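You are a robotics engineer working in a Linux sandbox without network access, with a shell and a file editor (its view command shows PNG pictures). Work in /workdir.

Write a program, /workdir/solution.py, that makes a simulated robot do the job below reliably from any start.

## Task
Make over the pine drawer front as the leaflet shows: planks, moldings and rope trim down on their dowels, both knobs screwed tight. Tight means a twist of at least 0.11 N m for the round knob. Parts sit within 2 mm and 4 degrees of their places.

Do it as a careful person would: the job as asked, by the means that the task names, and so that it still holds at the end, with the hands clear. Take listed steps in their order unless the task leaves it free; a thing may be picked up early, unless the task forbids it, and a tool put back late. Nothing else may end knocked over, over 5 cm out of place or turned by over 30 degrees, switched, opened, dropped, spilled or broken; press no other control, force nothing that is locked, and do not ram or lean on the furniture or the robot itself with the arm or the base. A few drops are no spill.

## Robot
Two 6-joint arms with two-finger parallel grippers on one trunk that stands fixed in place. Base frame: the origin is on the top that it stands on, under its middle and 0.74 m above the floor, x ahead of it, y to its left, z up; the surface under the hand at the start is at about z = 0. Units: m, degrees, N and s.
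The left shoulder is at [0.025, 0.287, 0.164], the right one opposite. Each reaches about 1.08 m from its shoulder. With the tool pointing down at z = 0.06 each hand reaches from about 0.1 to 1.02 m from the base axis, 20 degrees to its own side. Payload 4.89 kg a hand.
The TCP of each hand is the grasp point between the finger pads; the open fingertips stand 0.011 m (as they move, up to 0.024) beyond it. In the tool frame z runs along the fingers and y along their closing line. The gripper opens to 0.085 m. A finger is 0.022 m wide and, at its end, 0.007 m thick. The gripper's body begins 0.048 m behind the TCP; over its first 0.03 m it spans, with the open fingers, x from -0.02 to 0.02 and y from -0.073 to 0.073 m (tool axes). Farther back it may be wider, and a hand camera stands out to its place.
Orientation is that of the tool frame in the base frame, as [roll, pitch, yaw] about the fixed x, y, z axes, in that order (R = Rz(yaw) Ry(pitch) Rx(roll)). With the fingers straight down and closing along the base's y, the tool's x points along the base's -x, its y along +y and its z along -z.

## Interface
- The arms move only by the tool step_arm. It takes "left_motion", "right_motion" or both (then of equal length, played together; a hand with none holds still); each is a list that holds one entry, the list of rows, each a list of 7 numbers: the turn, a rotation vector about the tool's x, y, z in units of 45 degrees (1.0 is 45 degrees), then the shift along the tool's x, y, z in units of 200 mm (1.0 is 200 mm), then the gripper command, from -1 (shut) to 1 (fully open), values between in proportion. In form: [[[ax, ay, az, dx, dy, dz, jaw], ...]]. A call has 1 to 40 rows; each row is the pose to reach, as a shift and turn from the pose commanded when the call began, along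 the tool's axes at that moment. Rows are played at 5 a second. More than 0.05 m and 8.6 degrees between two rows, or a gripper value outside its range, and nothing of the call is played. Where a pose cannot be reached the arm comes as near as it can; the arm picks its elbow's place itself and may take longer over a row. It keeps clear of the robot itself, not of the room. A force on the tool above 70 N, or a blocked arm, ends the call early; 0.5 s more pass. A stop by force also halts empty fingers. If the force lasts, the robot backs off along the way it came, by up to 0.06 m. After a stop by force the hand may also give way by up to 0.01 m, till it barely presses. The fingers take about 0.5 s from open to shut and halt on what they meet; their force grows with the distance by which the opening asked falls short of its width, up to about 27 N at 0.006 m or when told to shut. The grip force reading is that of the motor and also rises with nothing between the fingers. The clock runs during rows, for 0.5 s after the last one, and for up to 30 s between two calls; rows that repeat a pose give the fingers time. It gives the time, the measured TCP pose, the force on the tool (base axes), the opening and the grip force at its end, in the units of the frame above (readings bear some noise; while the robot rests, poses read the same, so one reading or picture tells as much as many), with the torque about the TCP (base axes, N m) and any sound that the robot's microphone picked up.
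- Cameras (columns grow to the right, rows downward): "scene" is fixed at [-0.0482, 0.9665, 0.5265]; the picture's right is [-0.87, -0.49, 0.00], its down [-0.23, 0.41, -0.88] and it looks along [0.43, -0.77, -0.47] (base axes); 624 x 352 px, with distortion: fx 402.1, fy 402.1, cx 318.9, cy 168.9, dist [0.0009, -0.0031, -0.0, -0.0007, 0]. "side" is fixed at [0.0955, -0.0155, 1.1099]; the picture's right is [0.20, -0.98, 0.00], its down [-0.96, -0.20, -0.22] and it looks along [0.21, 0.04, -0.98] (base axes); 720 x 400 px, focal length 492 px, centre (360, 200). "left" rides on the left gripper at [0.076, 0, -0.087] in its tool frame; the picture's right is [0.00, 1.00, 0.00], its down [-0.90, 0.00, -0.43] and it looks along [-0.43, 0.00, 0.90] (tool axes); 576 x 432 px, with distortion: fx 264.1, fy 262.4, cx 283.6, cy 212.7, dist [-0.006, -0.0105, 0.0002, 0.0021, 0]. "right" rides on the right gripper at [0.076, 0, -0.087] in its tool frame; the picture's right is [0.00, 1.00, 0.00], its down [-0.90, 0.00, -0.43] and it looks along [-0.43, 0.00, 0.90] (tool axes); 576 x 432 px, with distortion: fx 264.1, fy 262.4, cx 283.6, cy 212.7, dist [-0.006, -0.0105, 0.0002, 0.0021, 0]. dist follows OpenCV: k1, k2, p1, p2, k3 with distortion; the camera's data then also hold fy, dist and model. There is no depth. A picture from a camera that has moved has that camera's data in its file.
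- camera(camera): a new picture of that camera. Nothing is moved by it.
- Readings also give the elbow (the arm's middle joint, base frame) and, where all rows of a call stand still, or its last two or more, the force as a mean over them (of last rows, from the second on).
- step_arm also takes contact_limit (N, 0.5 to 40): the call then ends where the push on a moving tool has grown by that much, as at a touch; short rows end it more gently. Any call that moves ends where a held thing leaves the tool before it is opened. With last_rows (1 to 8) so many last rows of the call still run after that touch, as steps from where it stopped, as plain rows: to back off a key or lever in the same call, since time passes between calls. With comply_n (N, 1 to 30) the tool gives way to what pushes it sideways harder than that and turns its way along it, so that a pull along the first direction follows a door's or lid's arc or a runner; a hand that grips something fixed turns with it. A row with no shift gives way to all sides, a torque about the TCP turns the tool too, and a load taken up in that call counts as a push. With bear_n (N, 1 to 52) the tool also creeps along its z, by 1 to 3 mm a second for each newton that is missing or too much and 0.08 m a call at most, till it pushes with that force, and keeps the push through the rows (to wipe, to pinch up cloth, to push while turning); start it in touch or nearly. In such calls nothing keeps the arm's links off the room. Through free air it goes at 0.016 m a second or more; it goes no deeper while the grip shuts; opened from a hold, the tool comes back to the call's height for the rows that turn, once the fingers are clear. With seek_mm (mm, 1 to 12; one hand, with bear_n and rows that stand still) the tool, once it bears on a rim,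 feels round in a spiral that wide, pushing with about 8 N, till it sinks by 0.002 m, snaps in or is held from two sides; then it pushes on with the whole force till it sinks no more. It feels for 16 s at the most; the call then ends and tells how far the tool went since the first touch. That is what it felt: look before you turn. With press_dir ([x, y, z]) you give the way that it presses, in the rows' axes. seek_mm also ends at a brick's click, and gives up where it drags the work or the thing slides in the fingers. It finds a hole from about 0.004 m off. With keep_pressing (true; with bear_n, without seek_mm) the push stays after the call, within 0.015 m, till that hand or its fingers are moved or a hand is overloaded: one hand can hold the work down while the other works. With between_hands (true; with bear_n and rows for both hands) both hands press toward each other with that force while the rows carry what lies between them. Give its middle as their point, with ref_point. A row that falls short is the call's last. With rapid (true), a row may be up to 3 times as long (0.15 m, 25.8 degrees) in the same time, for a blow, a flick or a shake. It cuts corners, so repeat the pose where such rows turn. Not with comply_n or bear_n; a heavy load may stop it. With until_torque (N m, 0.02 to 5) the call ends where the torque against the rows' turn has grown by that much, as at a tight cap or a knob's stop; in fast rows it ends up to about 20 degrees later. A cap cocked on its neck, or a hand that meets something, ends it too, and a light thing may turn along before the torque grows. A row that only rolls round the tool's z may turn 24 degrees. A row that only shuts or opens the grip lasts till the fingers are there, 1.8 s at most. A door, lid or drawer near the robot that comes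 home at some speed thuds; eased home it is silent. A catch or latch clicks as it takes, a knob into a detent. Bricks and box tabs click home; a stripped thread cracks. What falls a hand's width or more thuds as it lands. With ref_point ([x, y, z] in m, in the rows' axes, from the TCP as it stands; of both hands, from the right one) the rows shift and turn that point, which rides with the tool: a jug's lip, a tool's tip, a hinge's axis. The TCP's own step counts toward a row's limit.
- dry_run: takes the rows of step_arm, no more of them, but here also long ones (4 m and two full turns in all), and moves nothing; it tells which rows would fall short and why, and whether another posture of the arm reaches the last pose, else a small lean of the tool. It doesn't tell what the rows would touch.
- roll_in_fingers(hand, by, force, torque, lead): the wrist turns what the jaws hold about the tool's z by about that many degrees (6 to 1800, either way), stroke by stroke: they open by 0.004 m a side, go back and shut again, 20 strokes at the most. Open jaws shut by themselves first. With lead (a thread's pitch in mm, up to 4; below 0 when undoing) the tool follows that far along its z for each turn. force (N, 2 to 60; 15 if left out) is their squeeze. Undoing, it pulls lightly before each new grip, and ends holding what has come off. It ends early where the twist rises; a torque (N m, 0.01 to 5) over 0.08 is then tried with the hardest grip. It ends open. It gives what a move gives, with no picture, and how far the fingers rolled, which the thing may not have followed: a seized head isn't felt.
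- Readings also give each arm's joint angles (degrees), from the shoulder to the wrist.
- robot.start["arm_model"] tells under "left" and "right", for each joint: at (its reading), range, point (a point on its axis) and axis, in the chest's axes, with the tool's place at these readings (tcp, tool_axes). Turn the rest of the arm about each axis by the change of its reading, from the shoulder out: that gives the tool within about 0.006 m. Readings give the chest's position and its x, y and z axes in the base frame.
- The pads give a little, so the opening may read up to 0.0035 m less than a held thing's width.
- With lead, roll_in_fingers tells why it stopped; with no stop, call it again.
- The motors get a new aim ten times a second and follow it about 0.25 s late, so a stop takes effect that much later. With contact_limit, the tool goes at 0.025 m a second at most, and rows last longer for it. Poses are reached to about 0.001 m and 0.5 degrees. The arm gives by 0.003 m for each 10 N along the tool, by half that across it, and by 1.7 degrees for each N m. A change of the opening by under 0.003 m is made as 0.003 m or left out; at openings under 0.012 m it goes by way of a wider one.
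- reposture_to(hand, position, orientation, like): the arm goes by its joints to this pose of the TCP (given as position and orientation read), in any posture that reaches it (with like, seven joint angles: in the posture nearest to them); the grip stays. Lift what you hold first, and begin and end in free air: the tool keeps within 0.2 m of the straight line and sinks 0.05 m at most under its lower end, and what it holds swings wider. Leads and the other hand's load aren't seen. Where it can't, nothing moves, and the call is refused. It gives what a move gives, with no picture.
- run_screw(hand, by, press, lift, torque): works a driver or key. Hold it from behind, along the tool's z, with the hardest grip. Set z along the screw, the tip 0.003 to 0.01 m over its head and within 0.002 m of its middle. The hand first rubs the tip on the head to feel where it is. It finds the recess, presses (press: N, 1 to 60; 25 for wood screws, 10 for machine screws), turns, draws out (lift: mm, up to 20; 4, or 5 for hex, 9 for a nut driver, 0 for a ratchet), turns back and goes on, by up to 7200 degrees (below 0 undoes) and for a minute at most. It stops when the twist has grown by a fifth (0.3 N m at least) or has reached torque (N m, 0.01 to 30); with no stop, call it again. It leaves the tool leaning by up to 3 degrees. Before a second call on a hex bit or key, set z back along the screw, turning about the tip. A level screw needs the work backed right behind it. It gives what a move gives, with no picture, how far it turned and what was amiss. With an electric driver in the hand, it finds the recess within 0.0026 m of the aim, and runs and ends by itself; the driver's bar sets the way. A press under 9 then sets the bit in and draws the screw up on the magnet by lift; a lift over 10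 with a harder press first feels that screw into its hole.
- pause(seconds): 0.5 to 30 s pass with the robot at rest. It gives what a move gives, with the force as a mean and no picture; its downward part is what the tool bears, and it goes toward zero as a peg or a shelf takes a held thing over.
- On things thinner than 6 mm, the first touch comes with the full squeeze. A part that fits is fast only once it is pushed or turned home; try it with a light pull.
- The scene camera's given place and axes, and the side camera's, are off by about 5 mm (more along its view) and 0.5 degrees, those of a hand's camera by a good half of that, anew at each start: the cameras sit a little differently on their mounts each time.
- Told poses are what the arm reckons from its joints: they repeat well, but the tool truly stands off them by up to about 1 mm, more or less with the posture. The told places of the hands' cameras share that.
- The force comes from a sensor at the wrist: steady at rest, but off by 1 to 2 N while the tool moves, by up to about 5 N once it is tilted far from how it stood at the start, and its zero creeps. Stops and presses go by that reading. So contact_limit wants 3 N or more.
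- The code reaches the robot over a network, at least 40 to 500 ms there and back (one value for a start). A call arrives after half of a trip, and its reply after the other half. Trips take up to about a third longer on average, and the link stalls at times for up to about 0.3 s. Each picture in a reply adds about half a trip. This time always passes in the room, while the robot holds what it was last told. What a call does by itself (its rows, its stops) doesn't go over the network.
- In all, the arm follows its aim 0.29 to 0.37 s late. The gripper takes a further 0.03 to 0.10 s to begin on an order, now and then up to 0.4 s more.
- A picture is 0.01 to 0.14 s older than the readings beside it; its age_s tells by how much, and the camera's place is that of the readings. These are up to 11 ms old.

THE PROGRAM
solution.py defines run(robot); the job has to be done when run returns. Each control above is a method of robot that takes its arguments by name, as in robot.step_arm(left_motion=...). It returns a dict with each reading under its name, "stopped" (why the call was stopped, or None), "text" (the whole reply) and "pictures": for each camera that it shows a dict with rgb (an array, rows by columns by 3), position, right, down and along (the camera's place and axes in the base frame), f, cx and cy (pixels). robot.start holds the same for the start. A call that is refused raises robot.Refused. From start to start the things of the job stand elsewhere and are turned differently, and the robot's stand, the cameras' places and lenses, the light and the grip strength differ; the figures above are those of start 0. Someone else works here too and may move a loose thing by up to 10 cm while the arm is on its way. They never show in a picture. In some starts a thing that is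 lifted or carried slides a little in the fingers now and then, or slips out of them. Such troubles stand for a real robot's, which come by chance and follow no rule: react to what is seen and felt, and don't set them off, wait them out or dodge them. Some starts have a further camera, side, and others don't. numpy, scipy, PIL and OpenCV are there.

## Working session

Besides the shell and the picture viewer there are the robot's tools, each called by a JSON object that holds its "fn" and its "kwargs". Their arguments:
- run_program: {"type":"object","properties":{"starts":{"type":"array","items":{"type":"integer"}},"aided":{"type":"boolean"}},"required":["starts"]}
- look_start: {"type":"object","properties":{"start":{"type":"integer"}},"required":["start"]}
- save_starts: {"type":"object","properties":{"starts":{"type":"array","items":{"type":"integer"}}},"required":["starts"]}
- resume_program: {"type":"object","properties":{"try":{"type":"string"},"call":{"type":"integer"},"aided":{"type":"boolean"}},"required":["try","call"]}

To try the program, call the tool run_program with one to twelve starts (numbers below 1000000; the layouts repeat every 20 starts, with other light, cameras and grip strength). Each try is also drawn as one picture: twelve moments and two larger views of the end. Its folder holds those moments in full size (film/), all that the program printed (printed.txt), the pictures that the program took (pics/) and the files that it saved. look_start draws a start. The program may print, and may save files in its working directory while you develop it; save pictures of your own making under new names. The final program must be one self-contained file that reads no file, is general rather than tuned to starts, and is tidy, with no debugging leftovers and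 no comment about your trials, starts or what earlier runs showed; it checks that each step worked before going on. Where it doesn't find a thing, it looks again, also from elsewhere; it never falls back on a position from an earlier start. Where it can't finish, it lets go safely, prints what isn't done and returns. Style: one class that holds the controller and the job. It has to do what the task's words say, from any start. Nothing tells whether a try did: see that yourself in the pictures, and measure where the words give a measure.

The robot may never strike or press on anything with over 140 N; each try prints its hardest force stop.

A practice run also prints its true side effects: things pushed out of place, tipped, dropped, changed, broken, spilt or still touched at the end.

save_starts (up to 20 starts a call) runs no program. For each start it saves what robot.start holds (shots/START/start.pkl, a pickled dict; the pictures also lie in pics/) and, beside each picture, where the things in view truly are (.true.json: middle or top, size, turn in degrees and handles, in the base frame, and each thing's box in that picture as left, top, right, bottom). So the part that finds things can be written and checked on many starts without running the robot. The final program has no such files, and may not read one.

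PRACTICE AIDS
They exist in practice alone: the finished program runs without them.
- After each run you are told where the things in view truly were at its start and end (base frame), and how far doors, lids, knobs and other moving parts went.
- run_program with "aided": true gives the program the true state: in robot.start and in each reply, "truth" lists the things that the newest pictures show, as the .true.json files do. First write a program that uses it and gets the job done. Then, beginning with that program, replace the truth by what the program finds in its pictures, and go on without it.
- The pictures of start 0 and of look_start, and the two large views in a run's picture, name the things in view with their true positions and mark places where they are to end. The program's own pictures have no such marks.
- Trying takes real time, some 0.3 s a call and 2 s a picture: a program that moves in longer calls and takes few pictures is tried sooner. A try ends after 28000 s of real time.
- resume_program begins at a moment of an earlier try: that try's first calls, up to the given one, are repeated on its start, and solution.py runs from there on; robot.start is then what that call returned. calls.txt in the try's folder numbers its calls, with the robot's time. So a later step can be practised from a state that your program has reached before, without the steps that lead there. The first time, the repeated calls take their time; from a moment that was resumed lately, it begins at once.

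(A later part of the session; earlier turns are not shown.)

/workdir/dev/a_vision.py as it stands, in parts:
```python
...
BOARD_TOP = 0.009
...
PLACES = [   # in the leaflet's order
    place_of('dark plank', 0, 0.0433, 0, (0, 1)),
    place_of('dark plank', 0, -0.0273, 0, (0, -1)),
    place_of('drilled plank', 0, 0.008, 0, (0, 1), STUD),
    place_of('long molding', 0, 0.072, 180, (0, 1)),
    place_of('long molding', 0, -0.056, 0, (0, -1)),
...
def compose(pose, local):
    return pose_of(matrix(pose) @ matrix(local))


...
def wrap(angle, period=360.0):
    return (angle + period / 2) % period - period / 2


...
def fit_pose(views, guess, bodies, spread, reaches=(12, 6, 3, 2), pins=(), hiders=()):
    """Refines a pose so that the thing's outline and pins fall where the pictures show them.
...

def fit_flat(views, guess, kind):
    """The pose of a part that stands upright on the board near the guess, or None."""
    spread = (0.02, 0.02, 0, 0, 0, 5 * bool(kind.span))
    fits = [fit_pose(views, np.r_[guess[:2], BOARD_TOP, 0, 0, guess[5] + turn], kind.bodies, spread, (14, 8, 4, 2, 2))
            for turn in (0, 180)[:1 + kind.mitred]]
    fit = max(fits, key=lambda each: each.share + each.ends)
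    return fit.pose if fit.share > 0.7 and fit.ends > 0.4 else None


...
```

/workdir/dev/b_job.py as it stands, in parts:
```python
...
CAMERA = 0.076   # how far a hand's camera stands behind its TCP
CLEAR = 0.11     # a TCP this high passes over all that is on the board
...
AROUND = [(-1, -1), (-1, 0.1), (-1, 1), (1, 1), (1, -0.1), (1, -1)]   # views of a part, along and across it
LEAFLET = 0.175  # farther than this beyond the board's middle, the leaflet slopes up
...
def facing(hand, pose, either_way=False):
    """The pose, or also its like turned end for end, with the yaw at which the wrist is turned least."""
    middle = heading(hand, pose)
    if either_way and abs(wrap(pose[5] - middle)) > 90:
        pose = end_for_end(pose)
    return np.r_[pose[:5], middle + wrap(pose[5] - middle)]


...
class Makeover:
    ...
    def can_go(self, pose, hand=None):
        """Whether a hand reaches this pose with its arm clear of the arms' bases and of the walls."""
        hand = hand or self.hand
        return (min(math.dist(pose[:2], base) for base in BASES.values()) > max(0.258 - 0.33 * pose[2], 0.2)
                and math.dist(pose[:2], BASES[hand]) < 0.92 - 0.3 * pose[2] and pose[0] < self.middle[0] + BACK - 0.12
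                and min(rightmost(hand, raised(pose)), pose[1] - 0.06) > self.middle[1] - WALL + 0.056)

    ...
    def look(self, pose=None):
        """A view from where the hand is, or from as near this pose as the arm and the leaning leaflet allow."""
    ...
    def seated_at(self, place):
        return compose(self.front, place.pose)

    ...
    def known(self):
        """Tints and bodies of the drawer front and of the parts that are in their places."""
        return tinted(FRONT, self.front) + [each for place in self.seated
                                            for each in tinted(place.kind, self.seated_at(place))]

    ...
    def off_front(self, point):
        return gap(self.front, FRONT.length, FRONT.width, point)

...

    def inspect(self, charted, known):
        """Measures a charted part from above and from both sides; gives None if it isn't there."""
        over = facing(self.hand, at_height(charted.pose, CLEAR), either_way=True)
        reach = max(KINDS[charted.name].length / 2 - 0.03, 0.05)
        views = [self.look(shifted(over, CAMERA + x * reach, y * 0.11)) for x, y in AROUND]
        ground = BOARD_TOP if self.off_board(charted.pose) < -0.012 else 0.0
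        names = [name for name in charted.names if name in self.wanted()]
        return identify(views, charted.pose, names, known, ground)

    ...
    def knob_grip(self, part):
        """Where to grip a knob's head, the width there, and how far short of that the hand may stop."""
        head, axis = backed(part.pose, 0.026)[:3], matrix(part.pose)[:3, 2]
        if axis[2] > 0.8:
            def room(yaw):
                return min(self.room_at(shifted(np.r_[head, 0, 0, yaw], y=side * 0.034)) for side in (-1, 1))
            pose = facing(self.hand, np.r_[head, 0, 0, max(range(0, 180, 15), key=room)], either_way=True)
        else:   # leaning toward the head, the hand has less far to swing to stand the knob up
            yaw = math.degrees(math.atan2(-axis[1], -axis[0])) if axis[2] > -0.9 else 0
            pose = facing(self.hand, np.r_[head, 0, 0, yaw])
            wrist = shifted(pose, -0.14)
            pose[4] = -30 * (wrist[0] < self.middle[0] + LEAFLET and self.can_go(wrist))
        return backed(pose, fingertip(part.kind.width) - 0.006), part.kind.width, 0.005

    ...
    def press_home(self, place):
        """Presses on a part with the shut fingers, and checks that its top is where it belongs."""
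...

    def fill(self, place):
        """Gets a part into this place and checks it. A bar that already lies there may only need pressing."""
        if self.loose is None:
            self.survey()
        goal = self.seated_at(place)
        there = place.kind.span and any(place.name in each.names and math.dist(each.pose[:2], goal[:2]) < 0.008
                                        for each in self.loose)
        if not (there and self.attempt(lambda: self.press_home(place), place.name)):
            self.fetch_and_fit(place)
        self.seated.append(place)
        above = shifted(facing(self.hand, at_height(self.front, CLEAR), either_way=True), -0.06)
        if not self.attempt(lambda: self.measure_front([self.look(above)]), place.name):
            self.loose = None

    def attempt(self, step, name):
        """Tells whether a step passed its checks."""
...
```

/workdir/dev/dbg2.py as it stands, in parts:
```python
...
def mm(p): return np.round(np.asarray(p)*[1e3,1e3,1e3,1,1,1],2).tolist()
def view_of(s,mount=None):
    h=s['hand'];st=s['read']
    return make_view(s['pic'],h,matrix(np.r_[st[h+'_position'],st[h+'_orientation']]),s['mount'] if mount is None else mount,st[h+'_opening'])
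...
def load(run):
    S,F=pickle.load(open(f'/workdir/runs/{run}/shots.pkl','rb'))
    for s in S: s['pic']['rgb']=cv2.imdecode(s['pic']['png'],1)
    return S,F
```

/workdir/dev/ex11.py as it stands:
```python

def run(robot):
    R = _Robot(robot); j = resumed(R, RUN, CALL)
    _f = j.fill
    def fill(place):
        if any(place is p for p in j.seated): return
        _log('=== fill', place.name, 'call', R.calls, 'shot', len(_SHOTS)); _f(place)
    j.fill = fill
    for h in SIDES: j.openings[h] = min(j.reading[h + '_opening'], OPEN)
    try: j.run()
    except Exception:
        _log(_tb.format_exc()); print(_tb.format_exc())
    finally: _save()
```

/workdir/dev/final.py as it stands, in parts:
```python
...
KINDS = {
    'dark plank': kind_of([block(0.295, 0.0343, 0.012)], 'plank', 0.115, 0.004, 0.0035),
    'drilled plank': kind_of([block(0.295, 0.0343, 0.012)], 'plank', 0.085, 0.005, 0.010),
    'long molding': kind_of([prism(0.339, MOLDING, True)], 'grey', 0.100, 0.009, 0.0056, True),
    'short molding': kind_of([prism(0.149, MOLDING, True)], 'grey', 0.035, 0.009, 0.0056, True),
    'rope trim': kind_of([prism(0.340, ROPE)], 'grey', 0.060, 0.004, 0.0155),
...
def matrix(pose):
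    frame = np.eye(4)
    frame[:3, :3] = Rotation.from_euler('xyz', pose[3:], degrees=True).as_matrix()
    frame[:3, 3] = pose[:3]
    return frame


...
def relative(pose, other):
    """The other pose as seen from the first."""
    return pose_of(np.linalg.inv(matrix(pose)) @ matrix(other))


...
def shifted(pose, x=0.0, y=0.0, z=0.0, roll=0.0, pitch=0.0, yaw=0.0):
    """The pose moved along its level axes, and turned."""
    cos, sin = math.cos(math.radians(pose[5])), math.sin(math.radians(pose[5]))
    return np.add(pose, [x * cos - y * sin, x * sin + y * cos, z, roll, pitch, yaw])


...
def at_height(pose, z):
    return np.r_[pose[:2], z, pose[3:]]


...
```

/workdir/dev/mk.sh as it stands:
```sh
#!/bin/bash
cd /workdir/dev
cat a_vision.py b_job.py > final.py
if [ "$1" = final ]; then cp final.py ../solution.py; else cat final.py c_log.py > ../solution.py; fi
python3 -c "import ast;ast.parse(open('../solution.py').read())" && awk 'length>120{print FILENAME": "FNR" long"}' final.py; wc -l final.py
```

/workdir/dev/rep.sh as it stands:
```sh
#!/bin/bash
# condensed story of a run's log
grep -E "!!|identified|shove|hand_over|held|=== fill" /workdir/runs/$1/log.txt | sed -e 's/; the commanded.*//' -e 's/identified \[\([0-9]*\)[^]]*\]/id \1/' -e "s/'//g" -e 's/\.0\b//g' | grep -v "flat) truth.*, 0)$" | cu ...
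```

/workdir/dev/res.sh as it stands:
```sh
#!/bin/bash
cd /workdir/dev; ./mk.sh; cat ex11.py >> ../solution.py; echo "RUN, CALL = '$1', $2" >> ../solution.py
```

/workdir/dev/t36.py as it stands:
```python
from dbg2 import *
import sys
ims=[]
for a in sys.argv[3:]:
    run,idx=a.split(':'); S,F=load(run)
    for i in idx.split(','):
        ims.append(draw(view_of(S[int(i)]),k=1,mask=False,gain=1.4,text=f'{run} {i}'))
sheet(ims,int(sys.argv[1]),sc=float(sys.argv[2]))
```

View /workdir/pics/m1.png

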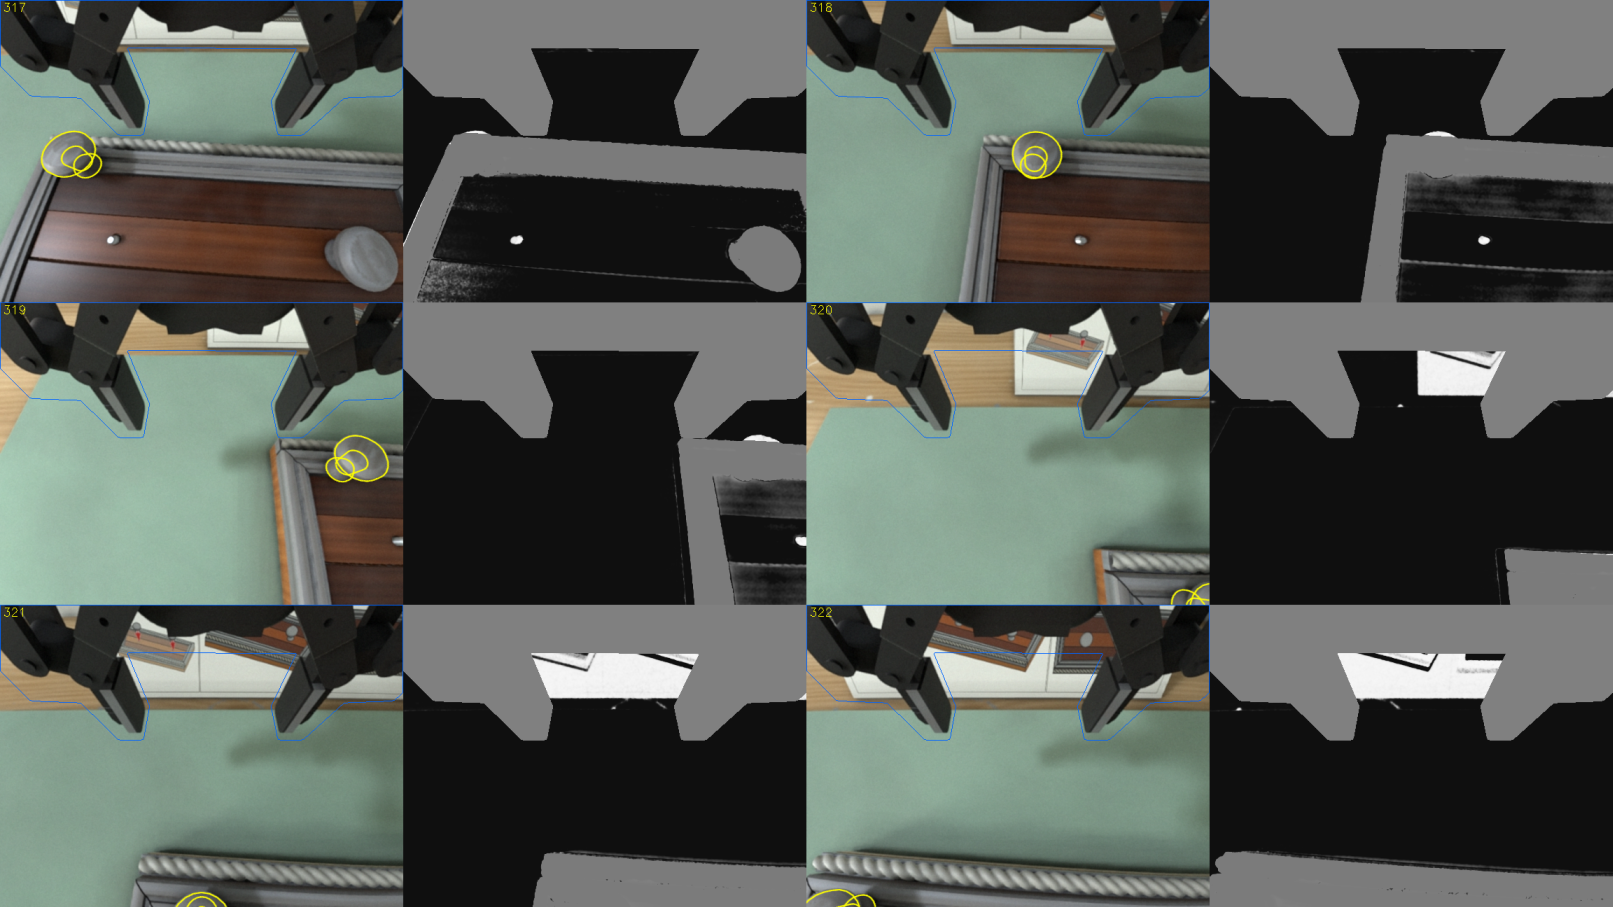

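```bash
cd /workdir/dev; cat > sub.py <<'EOF'
def sub(f, pairs):
    s = open(f).read()
    for a, b in pairs:
        assert s.count(a) == 1, (f, a, s.count(a))
        s = s.replace(a, b)
    open(f, 'w').write(s)
EOF
python3 - <<'EOF'
from sub import sub
sub('b_job.py', [
('''        over = facing(self.hand, at_height(charted.pose, CLEAR), either_way=True)
        reach = max(KINDS[charted.name].length / 2 - 0.03, 0.05)
''', '''        kind = KINDS[charted.name]
        turn = 0 if kind.span else 90 * self.lost   # a knob that was not found is sought from other sides
        over = facing(self.hand, shifted(at_height(charted.pose, CLEAR), yaw=turn), either_way=True)
        reach = max(kind.length / 2 - 0.03, 0.05)
'''),
('''            yaw = math.degrees(math.atan2(-axis[1], -axis[0])) if axis[2] > -0.9 else 0
            pose = facing(self.hand, np.r_[head, 0, 0, yaw])
            wrist = shifted(pose, -0.14)
            pose[4] = -30 * (wrist[0] < self.middle[0] + LEAFLET and self.can_go(wrist))
''', '''            def room(yaw):
                wrist = shifted(np.r_[head, 0, 0, yaw], -0.14)
                return (wrist[0] < self.middle[0] + LEAFLET and self.can_go(wrist)) * (1 + self.off_front(wrist))
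            yaw = max([math.degrees(math.atan2(-axis[1], -axis[0]))] if axis[2] > -0.9 else (0, 90, -90), key=room)
            pose = facing(self.hand, np.r_[head, 0, -30 * (room(yaw) > 0), yaw])
'''),
('''    def fill(self, place):
''', '''    def lies_on(self, place):
        """Whether a bar lies on this place already and, if it is mitred, the right way round."""
        goal = self.seated_at(place)
        for charted in self.loose:
            if place.kind.span and place.name in charted.names and math.dist(charted.pose[:2], goal[:2]) < 0.008:
                part = place.kind.mitred and self.inspect(charted, self.known())
                return not part or matrix(relative(goal, part.pose))[1, 1] > 0
        return False

    def fill(self, place):
'''),
('''        goal = self.seated_at(place)
        there = place.kind.span and any(place.name in each.names and math.dist(each.pose[:2], goal[:2]) < 0.008
                                        for each in self.loose)
        if not (there and self.attempt(lambda: self.press_home(place), place.name)):
''', '''        if not (self.lies_on(place) and self.attempt(lambda: self.press_home(place), place.name)):
'''),
])
EOF
grep -n -E "=== fill|recover" ../runs/038_start66/log.txt | sed -n 14,24p; grep -n -E "=== fill|recover" ../runs/038_start62/log.txt | grep -A3 -B3 "call 1094";  grep -n -E "=== fill|recover" ../runs/038_start69/log.txt | grep -A3 -B3 "call 942"; ./res.sh 038_start66 386
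```

```text
230:[712] > recover call 383
232:[719] === fill long molding call 386 shot 120
249:[782] === fill long molding call 415 shot 131
266:[856] > recover call 454
268:[863] === fill long molding call 457 shot 145
290:[946] > recover call 493
294:[966] === fill long molding call 501 shot 159
315:[1032] > recover call 538
316:[1037] === fill long molding call 539 shot 176
341:[1115] > recover call 582
343:[1121] === fill long molding call 585 shot 192
480:[1865] === fill knob call 967 shot 275
506:[2158] === fill knob call 1045 shot 292
521:[2244] > recover call 1091
523:[2252] === fill knob call 1094 shot 309
534:[2341] > recover call 1137
535:[2355] === fill knob call 1138 shot 329
549:[2458] > recover call 1195
442:[1970] > recover call 889
446:[1987] === fill knob call 895 shot 257
460:[2077] > recover call 935
464:[2100] === fill knob call 942 shot 271
478:[2190] > recover call 984
482:[2208] === fill knob call 990 shot 287
496:[2296] > recover call 1030
1375 final.py
```

{"fn": "resume_program", "kwargs": {"try": "038_start66", "call": 386, "aided": true}}

```text
start 66: the program ran to its end; ended at 2774 s after 1212 calls; force stops 0; side effects: none; picture: runs/039_start66/film.png
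truly, at the start (base frame, m): pine drawer front middle [0.292, 0.07, 0.028], turned -90.0 degrees; long molding middle [0.423, 0.069, 0.018], turned -90.0 degrees; long molding middle [0.476, 0.068, 0.018], turned 90.0 degrees; short molding middle [0.285, -0.15, 0.018], turned 180.0 degrees; short molding middle [0.285, -0.205, 0.018], turned 0.0 degrees; drilled plank middle [0.348, 0.365, 0.015], turned 0.0 degrees; dark plank middle [0.347, 0.298, 0.015], turned 0.0 degrees; dark plank middle [0.348, 0.432, 0.015], turned 0.0 degrees; rope trim middle [0.354, -0.276, 0.017], turned 0.0 degrees; round knob middle [0.42, -0.151, 0.026], turned -90.0 degrees; round knob middle [0.42, -0.213, 0.026], turned -90.0 degrees; drawer front leaflet middle [0.679, 0.047, 0.133], turned -89.0 degrees; drawer front work board middle [0.357, 0.069, 0.005], turned -90.0 degrees
truly, at the end (base frame, m): pine drawer front middle [0.292, 0.068, 0.028], turned -90.0 degrees; long molding middle [0.364, 0.068, 0.036], turned -90.0 degrees; long molding middle [0.236, 0.068, 0.036], turned -90.0 degrees; short molding middle [0.253, -0.125, 0.018], turned 178.0 degrees; short molding middle [0.389, 0.236, 0.02], turned -75.0 degrees; drilled plank middle [0.301, 0.068, 0.033], turned -90.0 degrees; dark plank middle [0.265, 0.068, 0.033], turned -90.0 degrees; dark plank middle [0.335, 0.068, 0.033], turned -90.0 degrees; rope trim middle [0.355, -0.276, 0.017], turned 0.0 degrees; round knob middle [0.421, -0.151, 0.026], turned -90.0 degrees; round knob middle [0.42, -0.213, 0.026], turned -90.0 degrees
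short molding: the short molding has moved
short molding: the short molding does not go onto its pins
short molding: the short molding does not go onto its pins
short molding: the short molding does not go onto its pins
short molding: the short molding does not go onto its pins
short molding: the short molding does not go onto its pins
short molding: the short molding does not go onto its pins
short molding: the short molding does not go onto its pins
short molding: the short molding does not go onto its pins
short molding: the short molding does not go onto its pins
short molding: the short molding does not go onto its pins
short molding: stopped in row 17 (left hand): the held thing left the tool; the commanded pose is now the measured one
Not done: short molding, short molding, rope trim, knob, knob
```

```bash
cd /workdir/dev; head -34 ../runs/039_start66/log.txt | cut -c1-220; python3 t36.py 3 0.9 039_start66:10,11,12,13,14,15
```

```text
[719] > recover call 388
[719] === fill long molding call 388 shot 0
[719] > survey call 388
[746]   fit [0, 1, 2, 3, 4, 5, 6, 7] chg [4.4, -1.7, 0.0, 0.0, 0.0, -0.4] doubt [0.1, 0.0, 0.0] share 0.91 ends 0.98 pins 29 bias -0.12
[746]   stock long molding [476.0, 68.0, 9.0, 0.0, 0.0, 89.2] 0.83
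[746]   stock long molding [366.0, 72.0, 27.0, 0.0, 0.0, 89.2] 0.82
[746]   stock rope trim [354.0, -276.0, 9.0, 0.0, 0.0, 0.0] 0.71
[746]   stock long molding [460.0, 54.0, 9.0, 0.0, 0.0, 87.7] 0.57
[746]   stock short molding [288.0, -150.0, 9.0, 0.0, 0.0, 0.0] 0.78
[746]   stock short molding [284.0, -204.0, 9.0, 0.0, 0.0, 0.0] 0.78
[746]   stock short molding [286.0, -184.0, 9.0, 0.0, 0.0, 0.0] 0.51
[746]   stock knob [418.0, -146.0, 9.0, 0.0, 0.0, 0.0] 0.83
[746]   stock knob [422.0, -212.0, 9.0, 0.0, 0.0, 0.0] 0.77
[746]   stock knob [422.0, -170.0, 9.0, 0.0, 0.0, 0.0] 0.38
[775]   search 13686 [365.1, 56.7, 35.0, -80.8, -0.9, 89.5]
[775]   search 16666 [365.6, 62.3, 38.9, 74.1, -0.3, 89.6]
[775]   fit [8, 9, 10, 11, 12, 13] chg [3.2, -1.2, -0.0, -6.2, 0.2, -0.0] doubt [0.2, 0.0, 0.1] share 0.64 ends 0.13 pins 0 bias 1.10
[775]   fit [8, 9, 10, 11, 12, 13] chg [6.9, 1.0, -4.5, 8.2, 0.3, -0.1] doubt [0.1, 0.0, 0.1] share 0.59 ends 0.66 pins 0 bias -2.38
[775]   identified [8, 9, 10, 11, 12, 13] ('long molding', [365.6, 62.3, 38.9, 74.1, -0.3, 89.6], 'ASKEW') truth ('long molding', [0.364, 0.069, 0.036], -90.0, 0)
[775] > press_home long molding call 417
[794]   touch above end 7.2 stopped [365.5, 168.6, 68.0, 0.1, 0.1, -90.7] off [0.3, -0.3] [-0.6, 0.5, 0.8] 0.0
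[800]   touch above end 7.3 stopped [363.8, -31.2, 68.1, -0.1, -0.1, -90.6] off [0.5, -0.1] [-0.1, 0.0, 1.6] 0.0
[804]   fit [14] chg [-0.2, -0.0, 0.0, 0.0, 0.0, 0.0] doubt [0.0, 0.1, 0.0] share 0.96 ends 0.00 pins 7 bias 0.32
[804] === fill long molding call 425 shot 15
[804] > find long molding call 425
[824]   search -0 [361.7, -1.7, 44.3, -33.7, -1.2, 88.4]
[824]   search -0 [365.6, 76.2, 36.7, 67.3, 0.6, 89.6]
[824]   identified [15, 16, 17, 18, 19, 20] None truth ('long molding', [0.364, 0.069, 0.036], -91.0, 0)
[851]   fit [21, 22, 23, 24, 25, 26] chg [0.7, -0.3, 0.0, 0.0, 0.0, 0.2] doubt [0.1, 0.0, 0.0] share 0.95 ends 0.98 pins 0 bias 0.05
[851]   fit [21, 22, 23, 24, 25, 26] chg [-3.3, 1.0, 0.0, 0.0, 0.0, 0.3] doubt [0.2, 0.0, 0.0] share 0.77 ends 0.29 pins 0 bias -0.27
[851]   identified [21, 22, 23, 24, 25, 26] ('long molding', [476.4, 68.7, 17.5, 0.0, 0.0, 89.5], 'flat') truth ('long molding', [0.476, 0.068, 0.018], 90.0, 0)
[851] > pick long molding  call 450
[862]   touch above end -0.2 free [476.4, 68.9, 40.9, -0.3, 0.3, -90.7] off [0.0, 0.2] [-1.1, 0.2, 0.3] 0.0336
[868] > check_unmoved long molding call 458
```

View /workdir/pics/m1.png

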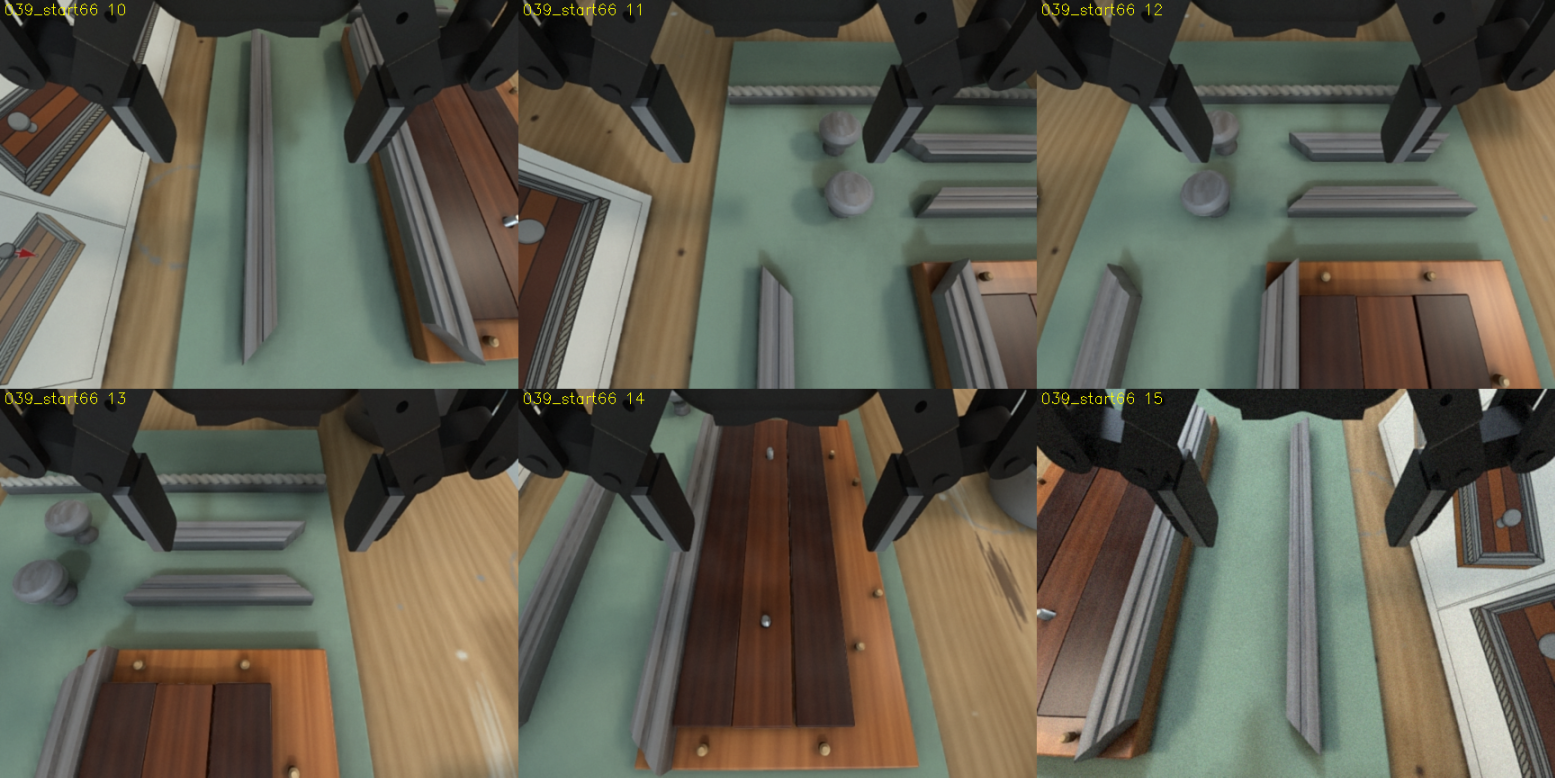

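```bash
cd /workdir/dev; python3 - <<'EOF'
from sub import sub
sub('a_vision.py', [
('''def fit_flat(views, guess, kind):
    """The pose of a part that stands upright on the board near the guess, or None."""
''', '''def fit_flat(views, guess, kind, height=BOARD_TOP):
    """The pose of a part that stands upright at this height near the guess, or None."""
'''),
('''np.r_[guess[:2], BOARD_TOP, 0, 0, guess[5] + turn], kind.bodies''', '''np.r_[guess[:2], height, 0, 0, guess[5] + turn], kind.bodies'''),
])
sub('b_job.py', [
('''    def inspect(self, charted, known):
        """Measures a charted part from above and from both sides; gives None if it isn't there."""
        kind = KINDS[charted.name]
        turn = 0 if kind.span else 90 * self.lost   # a knob that was not found is sought from other sides
        over = facing(self.hand, shifted(at_height(charted.pose, CLEAR), yaw=turn), either_way=True)
        reach = max(kind.length / 2 - 0.03, 0.05)
        views = [self.look(shifted(over, CAMERA + x * reach, y * 0.11)) for x, y in AROUND]
''', '''    def look_round(self, kind, pose):
        """Views of a part from above and from both sides."""
        turn = 0 if kind.span else 90 * self.lost   # a knob that was not found is sought from other sides
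        over = facing(self.hand, shifted(at_height(pose, CLEAR), yaw=turn), either_way=True)
        reach = max(kind.length / 2 - 0.03, 0.05)
        return [self.look(shifted(over, CAMERA + x * reach, y * 0.11)) for x, y in AROUND]

    def inspect(self, charted, known):
        """Measures a charted part; gives None if it isn't there."""
        views = self.look_round(KINDS[charted.name], charted.pose)
'''),
('''    def lies_on(self, place):
        """Whether a bar lies on this place already and, if it is mitred, the right way round."""
        goal = self.seated_at(place)
        for charted in self.loose:
            if place.kind.span and place.name in charted.names and math.dist(charted.pose[:2], goal[:2]) < 0.008:
                part = place.kind.mitred and self.inspect(charted, self.known())
                return not part or matrix(relative(goal, part.pose))[1, 1] > 0
        return False
''', '''    def adopt(self, place):
        """Presses home a bar that already lies on its place, and checks that its mitres point the right way."""
        self.press_home(place)
        if place.kind.mitred:
            goal = self.seated_at(place)
            pose = fit_flat(self.look_round(place.kind, goal), goal, place.kind, goal[2])
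            if pose is not None and abs(wrap(pose[5] - goal[5])) > 90:
                raise RuntimeError(f'the {place.name} lies the wrong way round')
'''),
('''        if not (self.lies_on(place) and self.attempt(lambda: self.press_home(place), place.name)):
''', '''        goal = self.seated_at(place)
        there = place.kind.span and any(place.name in each.names and math.dist(each.pose[:2], goal[:2]) < 0.008
                                        for each in self.loose)
        if not (there and self.attempt(lambda: self.adopt(place), place.name)):
'''),
('''        """Gets a part into this place and checks it. A bar that already lies there may only need pressing."""
''', '''        """Gets a part into this place and checks it."""
'''),
])
EOF
cat > t43.py <<'EOF'
from dbg2 import *
for run,a in (('039_start66',8),('039_start66',15),('038_start66',131)):
    S,F=load(run); V=[view_of(s) for s in S[a:a+6]]; goal=compose(S[a]['front'],PLACES[3].pose); k=PLACES[3].kind
    for t in (0,180):
        f=fit_pose(V,shifted(goal,yaw=t),k.bodies,(0.02,0.02,0,0,0,5),(14,8,4,2,2)); print(run,a,t,mm(f.change),'%.2f %.2f'%(f.share,f.ends))
EOF
python3 t43.py; ./res.sh 038_start66 386
```

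```text
039_start66 8 0 [-0.08, 0.49, 0.0, 0.0, 0.0, 0.05] 0.55 0.32
039_start66 8 180 [0.08, 0.25, 0.0, 0.0, 0.0, 0.03] 0.88 0.94
039_start66 15 0 [1.07, 0.54, 0.0, 0.0, 0.0, -0.15] 0.69 0.37
039_start66 15 180 [-0.03, 0.14, 0.0, 0.0, 0.0, 0.01] 0.93 0.90
038_start66 131 0 [-0.7, 0.66, 0.0, 0.0, 0.0, -0.14] 0.72 0.45
038_start66 131 180 [0.06, 0.06, 0.0, 0.0, 0.0, 0.06] 0.92 0.95
1381 final.py
```

{"fn": "resume_program", "kwargs": {"try": "038_start66", "call": 386, "aided": true}}

```text
start 66: the program ran to its end; ended at 1808 s after 447 calls; force stops 0; side effects: none; picture: runs/040_start66/film.png
truly, at the start (base frame, m): pine drawer front middle [0.292, 0.07, 0.028], turned -90.0 degrees; long molding middle [0.423, 0.069, 0.018], turned -90.0 degrees; long molding middle [0.476, 0.068, 0.018], turned 90.0 degrees; short molding middle [0.285, -0.15, 0.018], turned 180.0 degrees; short molding middle [0.285, -0.205, 0.018], turned 0.0 degrees; drilled plank middle [0.348, 0.365, 0.015], turned 0.0 degrees; dark plank middle [0.347, 0.298, 0.015], turned 0.0 degrees; dark plank middle [0.348, 0.432, 0.015], turned 0.0 degrees; rope trim middle [0.354, -0.276, 0.017], turned 0.0 degrees; round knob middle [0.42, -0.151, 0.026], turned -90.0 degrees; round knob middle [0.42, -0.213, 0.026], turned -90.0 degrees; drawer front leaflet middle [0.679, 0.047, 0.133], turned -89.0 degrees; drawer front work board middle [0.357, 0.069, 0.005], turned -90.0 degrees
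truly, at the end (base frame, m): pine drawer front middle [0.288, 0.067, 0.028], turned -91.0 degrees; long molding middle [0.233, 0.067, 0.036], turned -91.0 degrees; long molding middle [0.361, 0.065, 0.036], turned 89.0 degrees; short molding middle [0.294, -0.093, 0.036], turned -1.0 degrees; short molding middle [0.299, 0.225, 0.036], turned 179.0 degrees; drilled plank middle [0.297, 0.067, 0.033], turned -91.0 degrees; dark plank middle [0.262, 0.067, 0.033], turned -91.0 degrees; dark plank middle [0.332, 0.066, 0.033], turned -91.0 degrees; rope trim middle [0.213, 0.068, 0.035], turned 89.0 degrees; round knob middle [0.298, 0.152, 0.056], turned -140.0 degrees; round knob middle [0.295, -0.018, 0.056], turned -98.0 degrees
long molding: the long molding lies the wrong way round
long molding: the long molding lay askew and is laid flat first
short molding: the short molding has moved
The drawer front is made over.
```

```bash
cd /workdir/dev; ./rep.sh 040_start66 200 | head -30; ./res.sh 038_start62 1094
```

```text
[719] === fill long molding call 388 shot 0
[810]   id 14 (long molding, [365.6, 78.1, 37.9, 69.2, 0.3, 89.7], ASKEW) truth (long molding, [0.364, 0.069, 0.036], -90, 0)
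[832]   held [-0.2, 0, -35.2, 0, -0, -180] 0.0215
[850] === fill long molding call 448 shot 20
[926]   held [0, 0, -32.7, -0, 0, 0] 0.0215
[964] === fill long molding call 514 shot 40
[992]   held [-0.2, 0, -32.7, -0, 0, 180] 0.0215
[1024] === fill short molding call 554 shot 50
[1052]   held [0, 0, -33.2, -0, 0, 0] 0.0215
[1101] === fill short molding call 599 shot 60
[1122]   !! check_unmoved the short molding has moved
[1127] === fill short molding call 616 shot 67
[1197]   held [0.7, 0, -33.6, -0, -0, 180] 0.0215
[1241] === fill rope trim call 676 shot 85
[1268]   held [-0.1, 0, -27.7, -0, 0, -0] 0.0136
[1301] === fill knob call 713 shot 95
[1332]   held [-0.2, 0, -43.2, 0, 0, 0] 0.036
[1555] === fill knob call 774 shot 104
[1586]   held [-0.3, 0, -42.4, 0, 0, 0] 0.0357
1381 final.py
```

{"fn": "resume_program", "kwargs": {"try": "038_start62", "call": 1094, "aided": true}}

```text
start 62: the program ran to its end; ended at 3096 s after 354 calls; force stops 0; side effects: none; picture: runs/041_start62/film.png
truly, at the start (base frame, m): pine drawer front middle [0.307, 0.055, 0.028], turned 87.0 degrees; long molding middle [0.454, 0.1, 0.018], turned -86.0 degrees; long molding middle [0.506, 0.076, 0.018], turned 90.0 degrees; short molding middle [0.317, -0.144, 0.018], turned -180.0 degrees; short molding middle [0.317, -0.199, 0.018], turned 0.0 degrees; drilled plank middle [0.375, 0.371, 0.015], turned 0.0 degrees; dark plank middle [0.375, 0.304, 0.015], turned 0.0 degrees; dark plank middle [0.375, 0.438, 0.015], turned 0.0 degrees; rope trim middle [0.387, -0.269, 0.017], turned 0.0 degrees; round knob middle [0.452, -0.144, 0.026], turned -90.0 degrees; round knob middle [0.452, -0.206, 0.026], turned -90.0 degrees; drawer front leaflet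 middle [0.682, 0.076, 0.133], turned -90.0 degrees; drawer front work board middle [0.387, 0.076, 0.005], turned -90.0 degrees
truly, at the end (base frame, m): pine drawer front middle [0.303, 0.053, 0.028], turned 87.0 degrees; long molding middle [0.231, 0.056, 0.036], turned -93.0 degrees; long molding middle [0.359, 0.049, 0.036], turned 87.0 degrees; short molding middle [0.304, 0.212, 0.036], turned 177.0 degrees; short molding middle [0.286, -0.106, 0.036], turned -3.0 degrees; drilled plank middle [0.295, 0.053, 0.033], turned 87.0 degrees; dark plank middle [0.26, 0.055, 0.033], turned -93.0 degrees; dark plank middle [0.33, 0.051, 0.033], turned -93.0 degrees; rope trim middle [0.378, 0.049, 0.035], turned 87.0 degrees; round knob middle [0.29, -0.032, 0.056], turned 17.0 degrees; round knob middle [0.299, 0.138, 0.056], turned -2.0 degrees
knob: no knob is found
knob: no knob is found
knob: no knob is found
knob: the knob lay askew and is laid flat first
knob: the drawer front is not where it was
The drawer front is made over.
```

```bash
cd /workdir/dev; ./rep.sh 041_start62 200 | head -30; ./res.sh 038_start69 942
```

```text
[2252] === fill knob call 1096 shot 0
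[2308]   id 8 None truth (round knob, [0.361, 0.172, 0.061], -41, 0)
[2335]   id 14 None truth (yellow soap, [0.247, 0.873, 0.014], 102, 0)
[2335]   !! find no knob is found
[2347] === fill knob call 1140 shot 20
[2405]   id 30 None truth (round knob, [0.291, -0.031, 0.056], 17, 0)
[2432]   id 36 None truth (yellow soap, [0.247, 0.873, 0.014], 102, 0)
[2460]   id 42 None truth (long molding, [0.232, 0.058, 0.036], -94, 0)
[2460]   !! find no knob is found
[2472] === fill knob call 1201 shot 48
[2527]   id 56 None truth (round knob, [0.361, 0.172, 0.061], -41, 0)
[2548]   id 62 None truth (round knob, [0.291, -0.031, 0.056], 17, 0)
[2574]   id 68 None truth (yellow soap, [0.247, 0.873, 0.014], 102, 0)
[2601]   id 74 None truth (round knob, [0.291, -0.031, 0.056], 17, 0)
[2601]   !! find no knob is found
[2612] === fill knob call 1270 shot 80
[2672]   id 90 None truth (round knob, [0.291, -0.031, 0.056], 17, 0)
[2694]   id 96 None truth (long molding, [0.232, 0.058, 0.036], -94, 0)
[2716]   id 102 None truth (round knob, [0.291, -0.031, 0.056], 17, 0)
[2737]   id 108 None truth (long molding, [0.232, 0.058, 0.036], -94, 0)
[2759]   id 114 (knob, [361.8, 173.1, 61.2, 0.5, -5.7, 61.3], ASKEW) truth (round knob, [0.361, 0.172, 0.061], -41, 0)
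[2780]   held [1.2, 0, -43.1, 0, -2.6, 0] 0.036
[2797] === fill knob call 1368 shot 120
[2870]   held [0.1, 0, -42.8, 0, 0, 0] 0.036
[3091]   !! measure_front the drawer front is not where it was
1381 final.py
```

{"fn": "resume_program", "kwargs": {"try": "038_start69", "call": 942, "aided": true}}

```text
start 69: the program ran to its end; ended at 2626 s after 168 calls; force stops 0; side effects: none; picture: runs/042_start69/film.png
truly, at the start (base frame, m): pine drawer front middle [0.293, 0.072, 0.028], turned -91.0 degrees; long molding middle [0.424, 0.07, 0.018], turned -91.0 degrees; long molding middle [0.478, 0.07, 0.018], turned 89.0 degrees; short molding middle [0.286, -0.148, 0.018], turned 179.0 degrees; short molding middle [0.285, -0.203, 0.018], turned -1.0 degrees; drilled plank middle [0.35, 0.366, 0.015], turned -1.0 degrees; dark plank middle [0.349, 0.299, 0.015], turned -1.0 degrees; dark plank middle [0.35, 0.433, 0.015], turned -1.0 degrees; rope trim middle [0.374, -0.263, 0.017], turned 178.0 degrees; round knob middle [0.421, -0.15, 0.026], turned -91.0 degrees; round knob middle [0.42, -0.212, 0.026], turned -91.0 degrees; drawer front leaflet middle [0.668, 0.064, 0.133], turned -88.0 degrees; drawer front work board middle [0.358, 0.071, 0.005], turned -91.0 degrees
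truly, at the end (base frame, m): pine drawer front middle [0.291, 0.071, 0.028], turned -91.0 degrees; long molding middle [0.235, 0.072, 0.036], turned -91.0 degrees; long molding middle [0.363, 0.07, 0.036], turned 89.0 degrees; short molding middle [0.301, 0.23, 0.036], turned 179.0 degrees; short molding middle [0.297, -0.088, 0.036], turned -1.0 degrees; drilled plank middle [0.299, 0.071, 0.033], turned -91.0 degrees; dark plank middle [0.264, 0.071, 0.033], turned 89.0 degrees; dark plank middle [0.334, 0.071, 0.033], turned -91.0 degrees; rope trim middle [0.216, 0.072, 0.035], turned -91.0 degrees; round knob middle [0.298, -0.014, 0.056], turned 125.0 degrees; round knob middle [0.3, 0.156, 0.056], turned -110.0 degrees
knob: the knob lay askew and is laid flat first
knob: the knob lay askew and is laid flat first
The drawer front is made over.
```

```bash
cd /workdir/dev; ./rep.sh 042_start69 200 | head -30
```

```text
[2100] === fill knob call 944 shot 0
[2165]   id 8 (knob, [361.4, -204.9, 26.5, 0.5, 178.8, 31.5], ASKEW) truth (round knob, [0.361, -0.205, 0.026], -136, 180)
[2186]   held [12.6, 0, 3.8, 0, -150.2, 0] 0.0363
[2211] === fill knob call 990 shot 14
[2278]   id 24 (knob, [352.2, -181.7, 25.5, -0.7, 70.4, -74.9], ASKEW) truth (round knob, [0.352, -0.182, 0.025], -177, 73)
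[2298]   held [16.6, 0, -37, 0, -40.4, 0] 0.0356
[2323] === fill knob call 1038 shot 30
[2397]   held [0.1, 0, -42.5, 0, 0, 0] 0.0356
```

```bash
cd /workdir; ls shots | head -30 | tr '\n' ' '; python3 - <<'EOF'
import json,glob,os
for d in sorted(glob.glob('shots/*'),key=lambda d:int(os.path.basename(d)))[:20]:
    T={}
    for f in glob.glob(d+'/pics/*.true.json'):
        j=json.load(open(f)); j=j if isinstance(j,list) else j.get('things',j)
        for t in j: T[(t['name'],tuple(t['centre']))]=t
    b=[t for t in T.values() if 'board' in t['name']]
    c=b[0]['centre'] if b else [0,0,0]
    print(os.path.basename(d),[(t['name'],[round(t['centre'][0]-c[0],2),round(t['centre'][1]-c[1],2),t['centre'][2]],t['size']) for t in T.values() if not any(w in t['name'] for w in ('plank','molding','knob','rope','front'))])
EOF
```

```text
0 1 10 11 12 13 14 15 16 17 18 19 2 3 4 5 6 7 8 9 0 []
1 []
2 []
3 []
4 []
5 []
6 []
7 []
8 []
9 []
10 []
11 []
12 []
13 []
14 []
15 []
16 []
17 []
18 []
19 []
```

View /workdir/runs/041_start62/film.png

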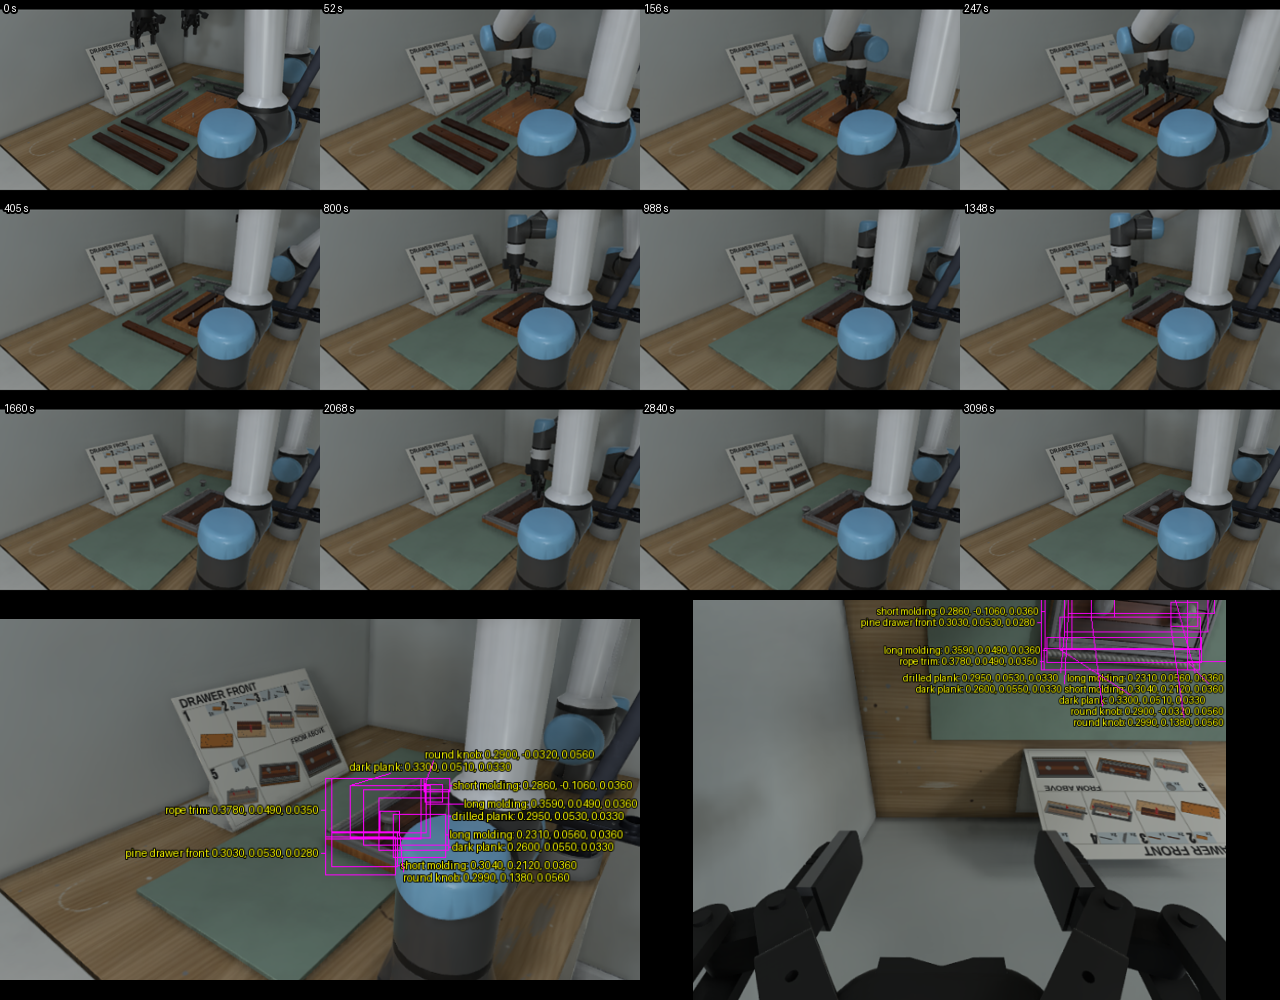

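```bash
cd /workdir/dev; python3 - <<'EOF'
import pickle,glob,numpy as np
for f in sorted(glob.glob('../runs/0[34]*/shots.pkl')):
    S,_=pickle.load(open(f,'rb')); T={}; B=None
    for s in S:
        for t in s['truth'] or ():
            if 'board' in t['name']: B=t['centre']
            if not any(w in t['name'] for w in ('plank','molding','knob','rope','front')): T[t['name']]=t
    if T and B: print(f.split('/')[2],'ymax %.2f'%(max(s['read']['left_position'][1] for s in S if 'read' in s)-B[1]),[(n,round(t['centre'][0]-B[0],2),round(t['centre'][1]-B[1],2),t.get('foot_top_z'),t['size'][:2]) for n,t in T.items()])
EOF
```

```text
033_start61 ymax 0.47 [('soap dish', 0.04, 0.84, [0.0, 0.016], [0.128, 0.09])]
033_start75 ymax 0.47 [('yellow soap', -0.13, 0.8, [0.0, 0.028], [0.044, 0.068]), ('soap dish', 0.02, 0.84, [0.0, 0.016], [0.128, 0.09])]
033_start78 ymax 0.47 [('soap dish', 0.04, 0.84, [0.0, 0.016], [0.128, 0.09])]
035_start60 ymax 0.60 [('soap dish', 0.03, 0.84, [0.0, 0.016], [0.128, 0.09]), ('yellow soap', -0.12, 0.8, [0.0, 0.028], [0.044, 0.068])]
035_start62 ymax 0.49 [('yellow soap', -0.14, 0.8, [0.0, 0.028], [0.044, 0.068]), ('soap dish', 0.01, 0.84, [0.0, 0.016], [0.128, 0.09])]
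035_start70 ymax 0.47 [('yellow soap', -0.14, 0.8, [0.0, 0.028], [0.044, 0.068]), ('soap dish', 0.01, 0.84, [0.0, 0.016], [0.128, 0.09])]
035_start76 ymax 0.58 [('yellow soap', -0.15, 0.8, [0.0, 0.028], [0.044, 0.068]), ('soap dish', 0.0, 0.84, [0.0, 0.016], [0.128, 0.09])]
035_start77 ymax 0.47 [('soap dish', 0.01, 0.84, [0.0, 0.016], [0.128, 0.09])]
038_start62 ymax 0.68 [('yellow soap', -0.14, 0.8, [0.0, 0.028], [0.044, 0.068]), ('soap dish', 0.01, 0.84, [0.0, 0.016], [0.128, 0.09])]
038_start65 ymax 0.54 [('soap dish', 0.03, 0.84, [0.0, 0.016], [0.128, 0.09])]
038_start69 ymax 0.47 [('soap dish', 0.04, 0.84, [0.0, 0.016], [0.128, 0.09])]
038_start70 ymax 0.49 [('yellow soap', -0.14, 0.8, [0.0, 0.028], [0.044, 0.068]), ('soap dish', 0.01, 0.84, [0.0, 0.016], [0.128, 0.09])]
038_start71 ymax 0.47 [('yellow soap', -0.13, 0.8, [0.0, 0.028], [0.044, 0.068]), ('soap dish', 0.02, 0.84, [0.0, 0.016], [0.128, 0.09])]
038_start87 ymax 0.53 [('soap dish', 0.01, 0.84, [0.0, 0.016], [0.128, 0.09])]
041_start62 ymax 0.69 [('yellow soap', -0.14, 0.8, [0.0, 0.028], [0.044, 0.068]), ('soap dish', 0.01, 0.84, [0.0, 0.016], [0.128, 0.09])]
```

```bash
cd /workdir/dev; cp a_vision.py a_vision_v5.py; cp b_job.py b_job_v5.py; ./mk.sh final; python3 -m pyflakes ../solution.py 2>&1 | head; grep -c truth ../solution.py
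```

```text
1381 final.py
python3.13: No module named pyflakes
0
```

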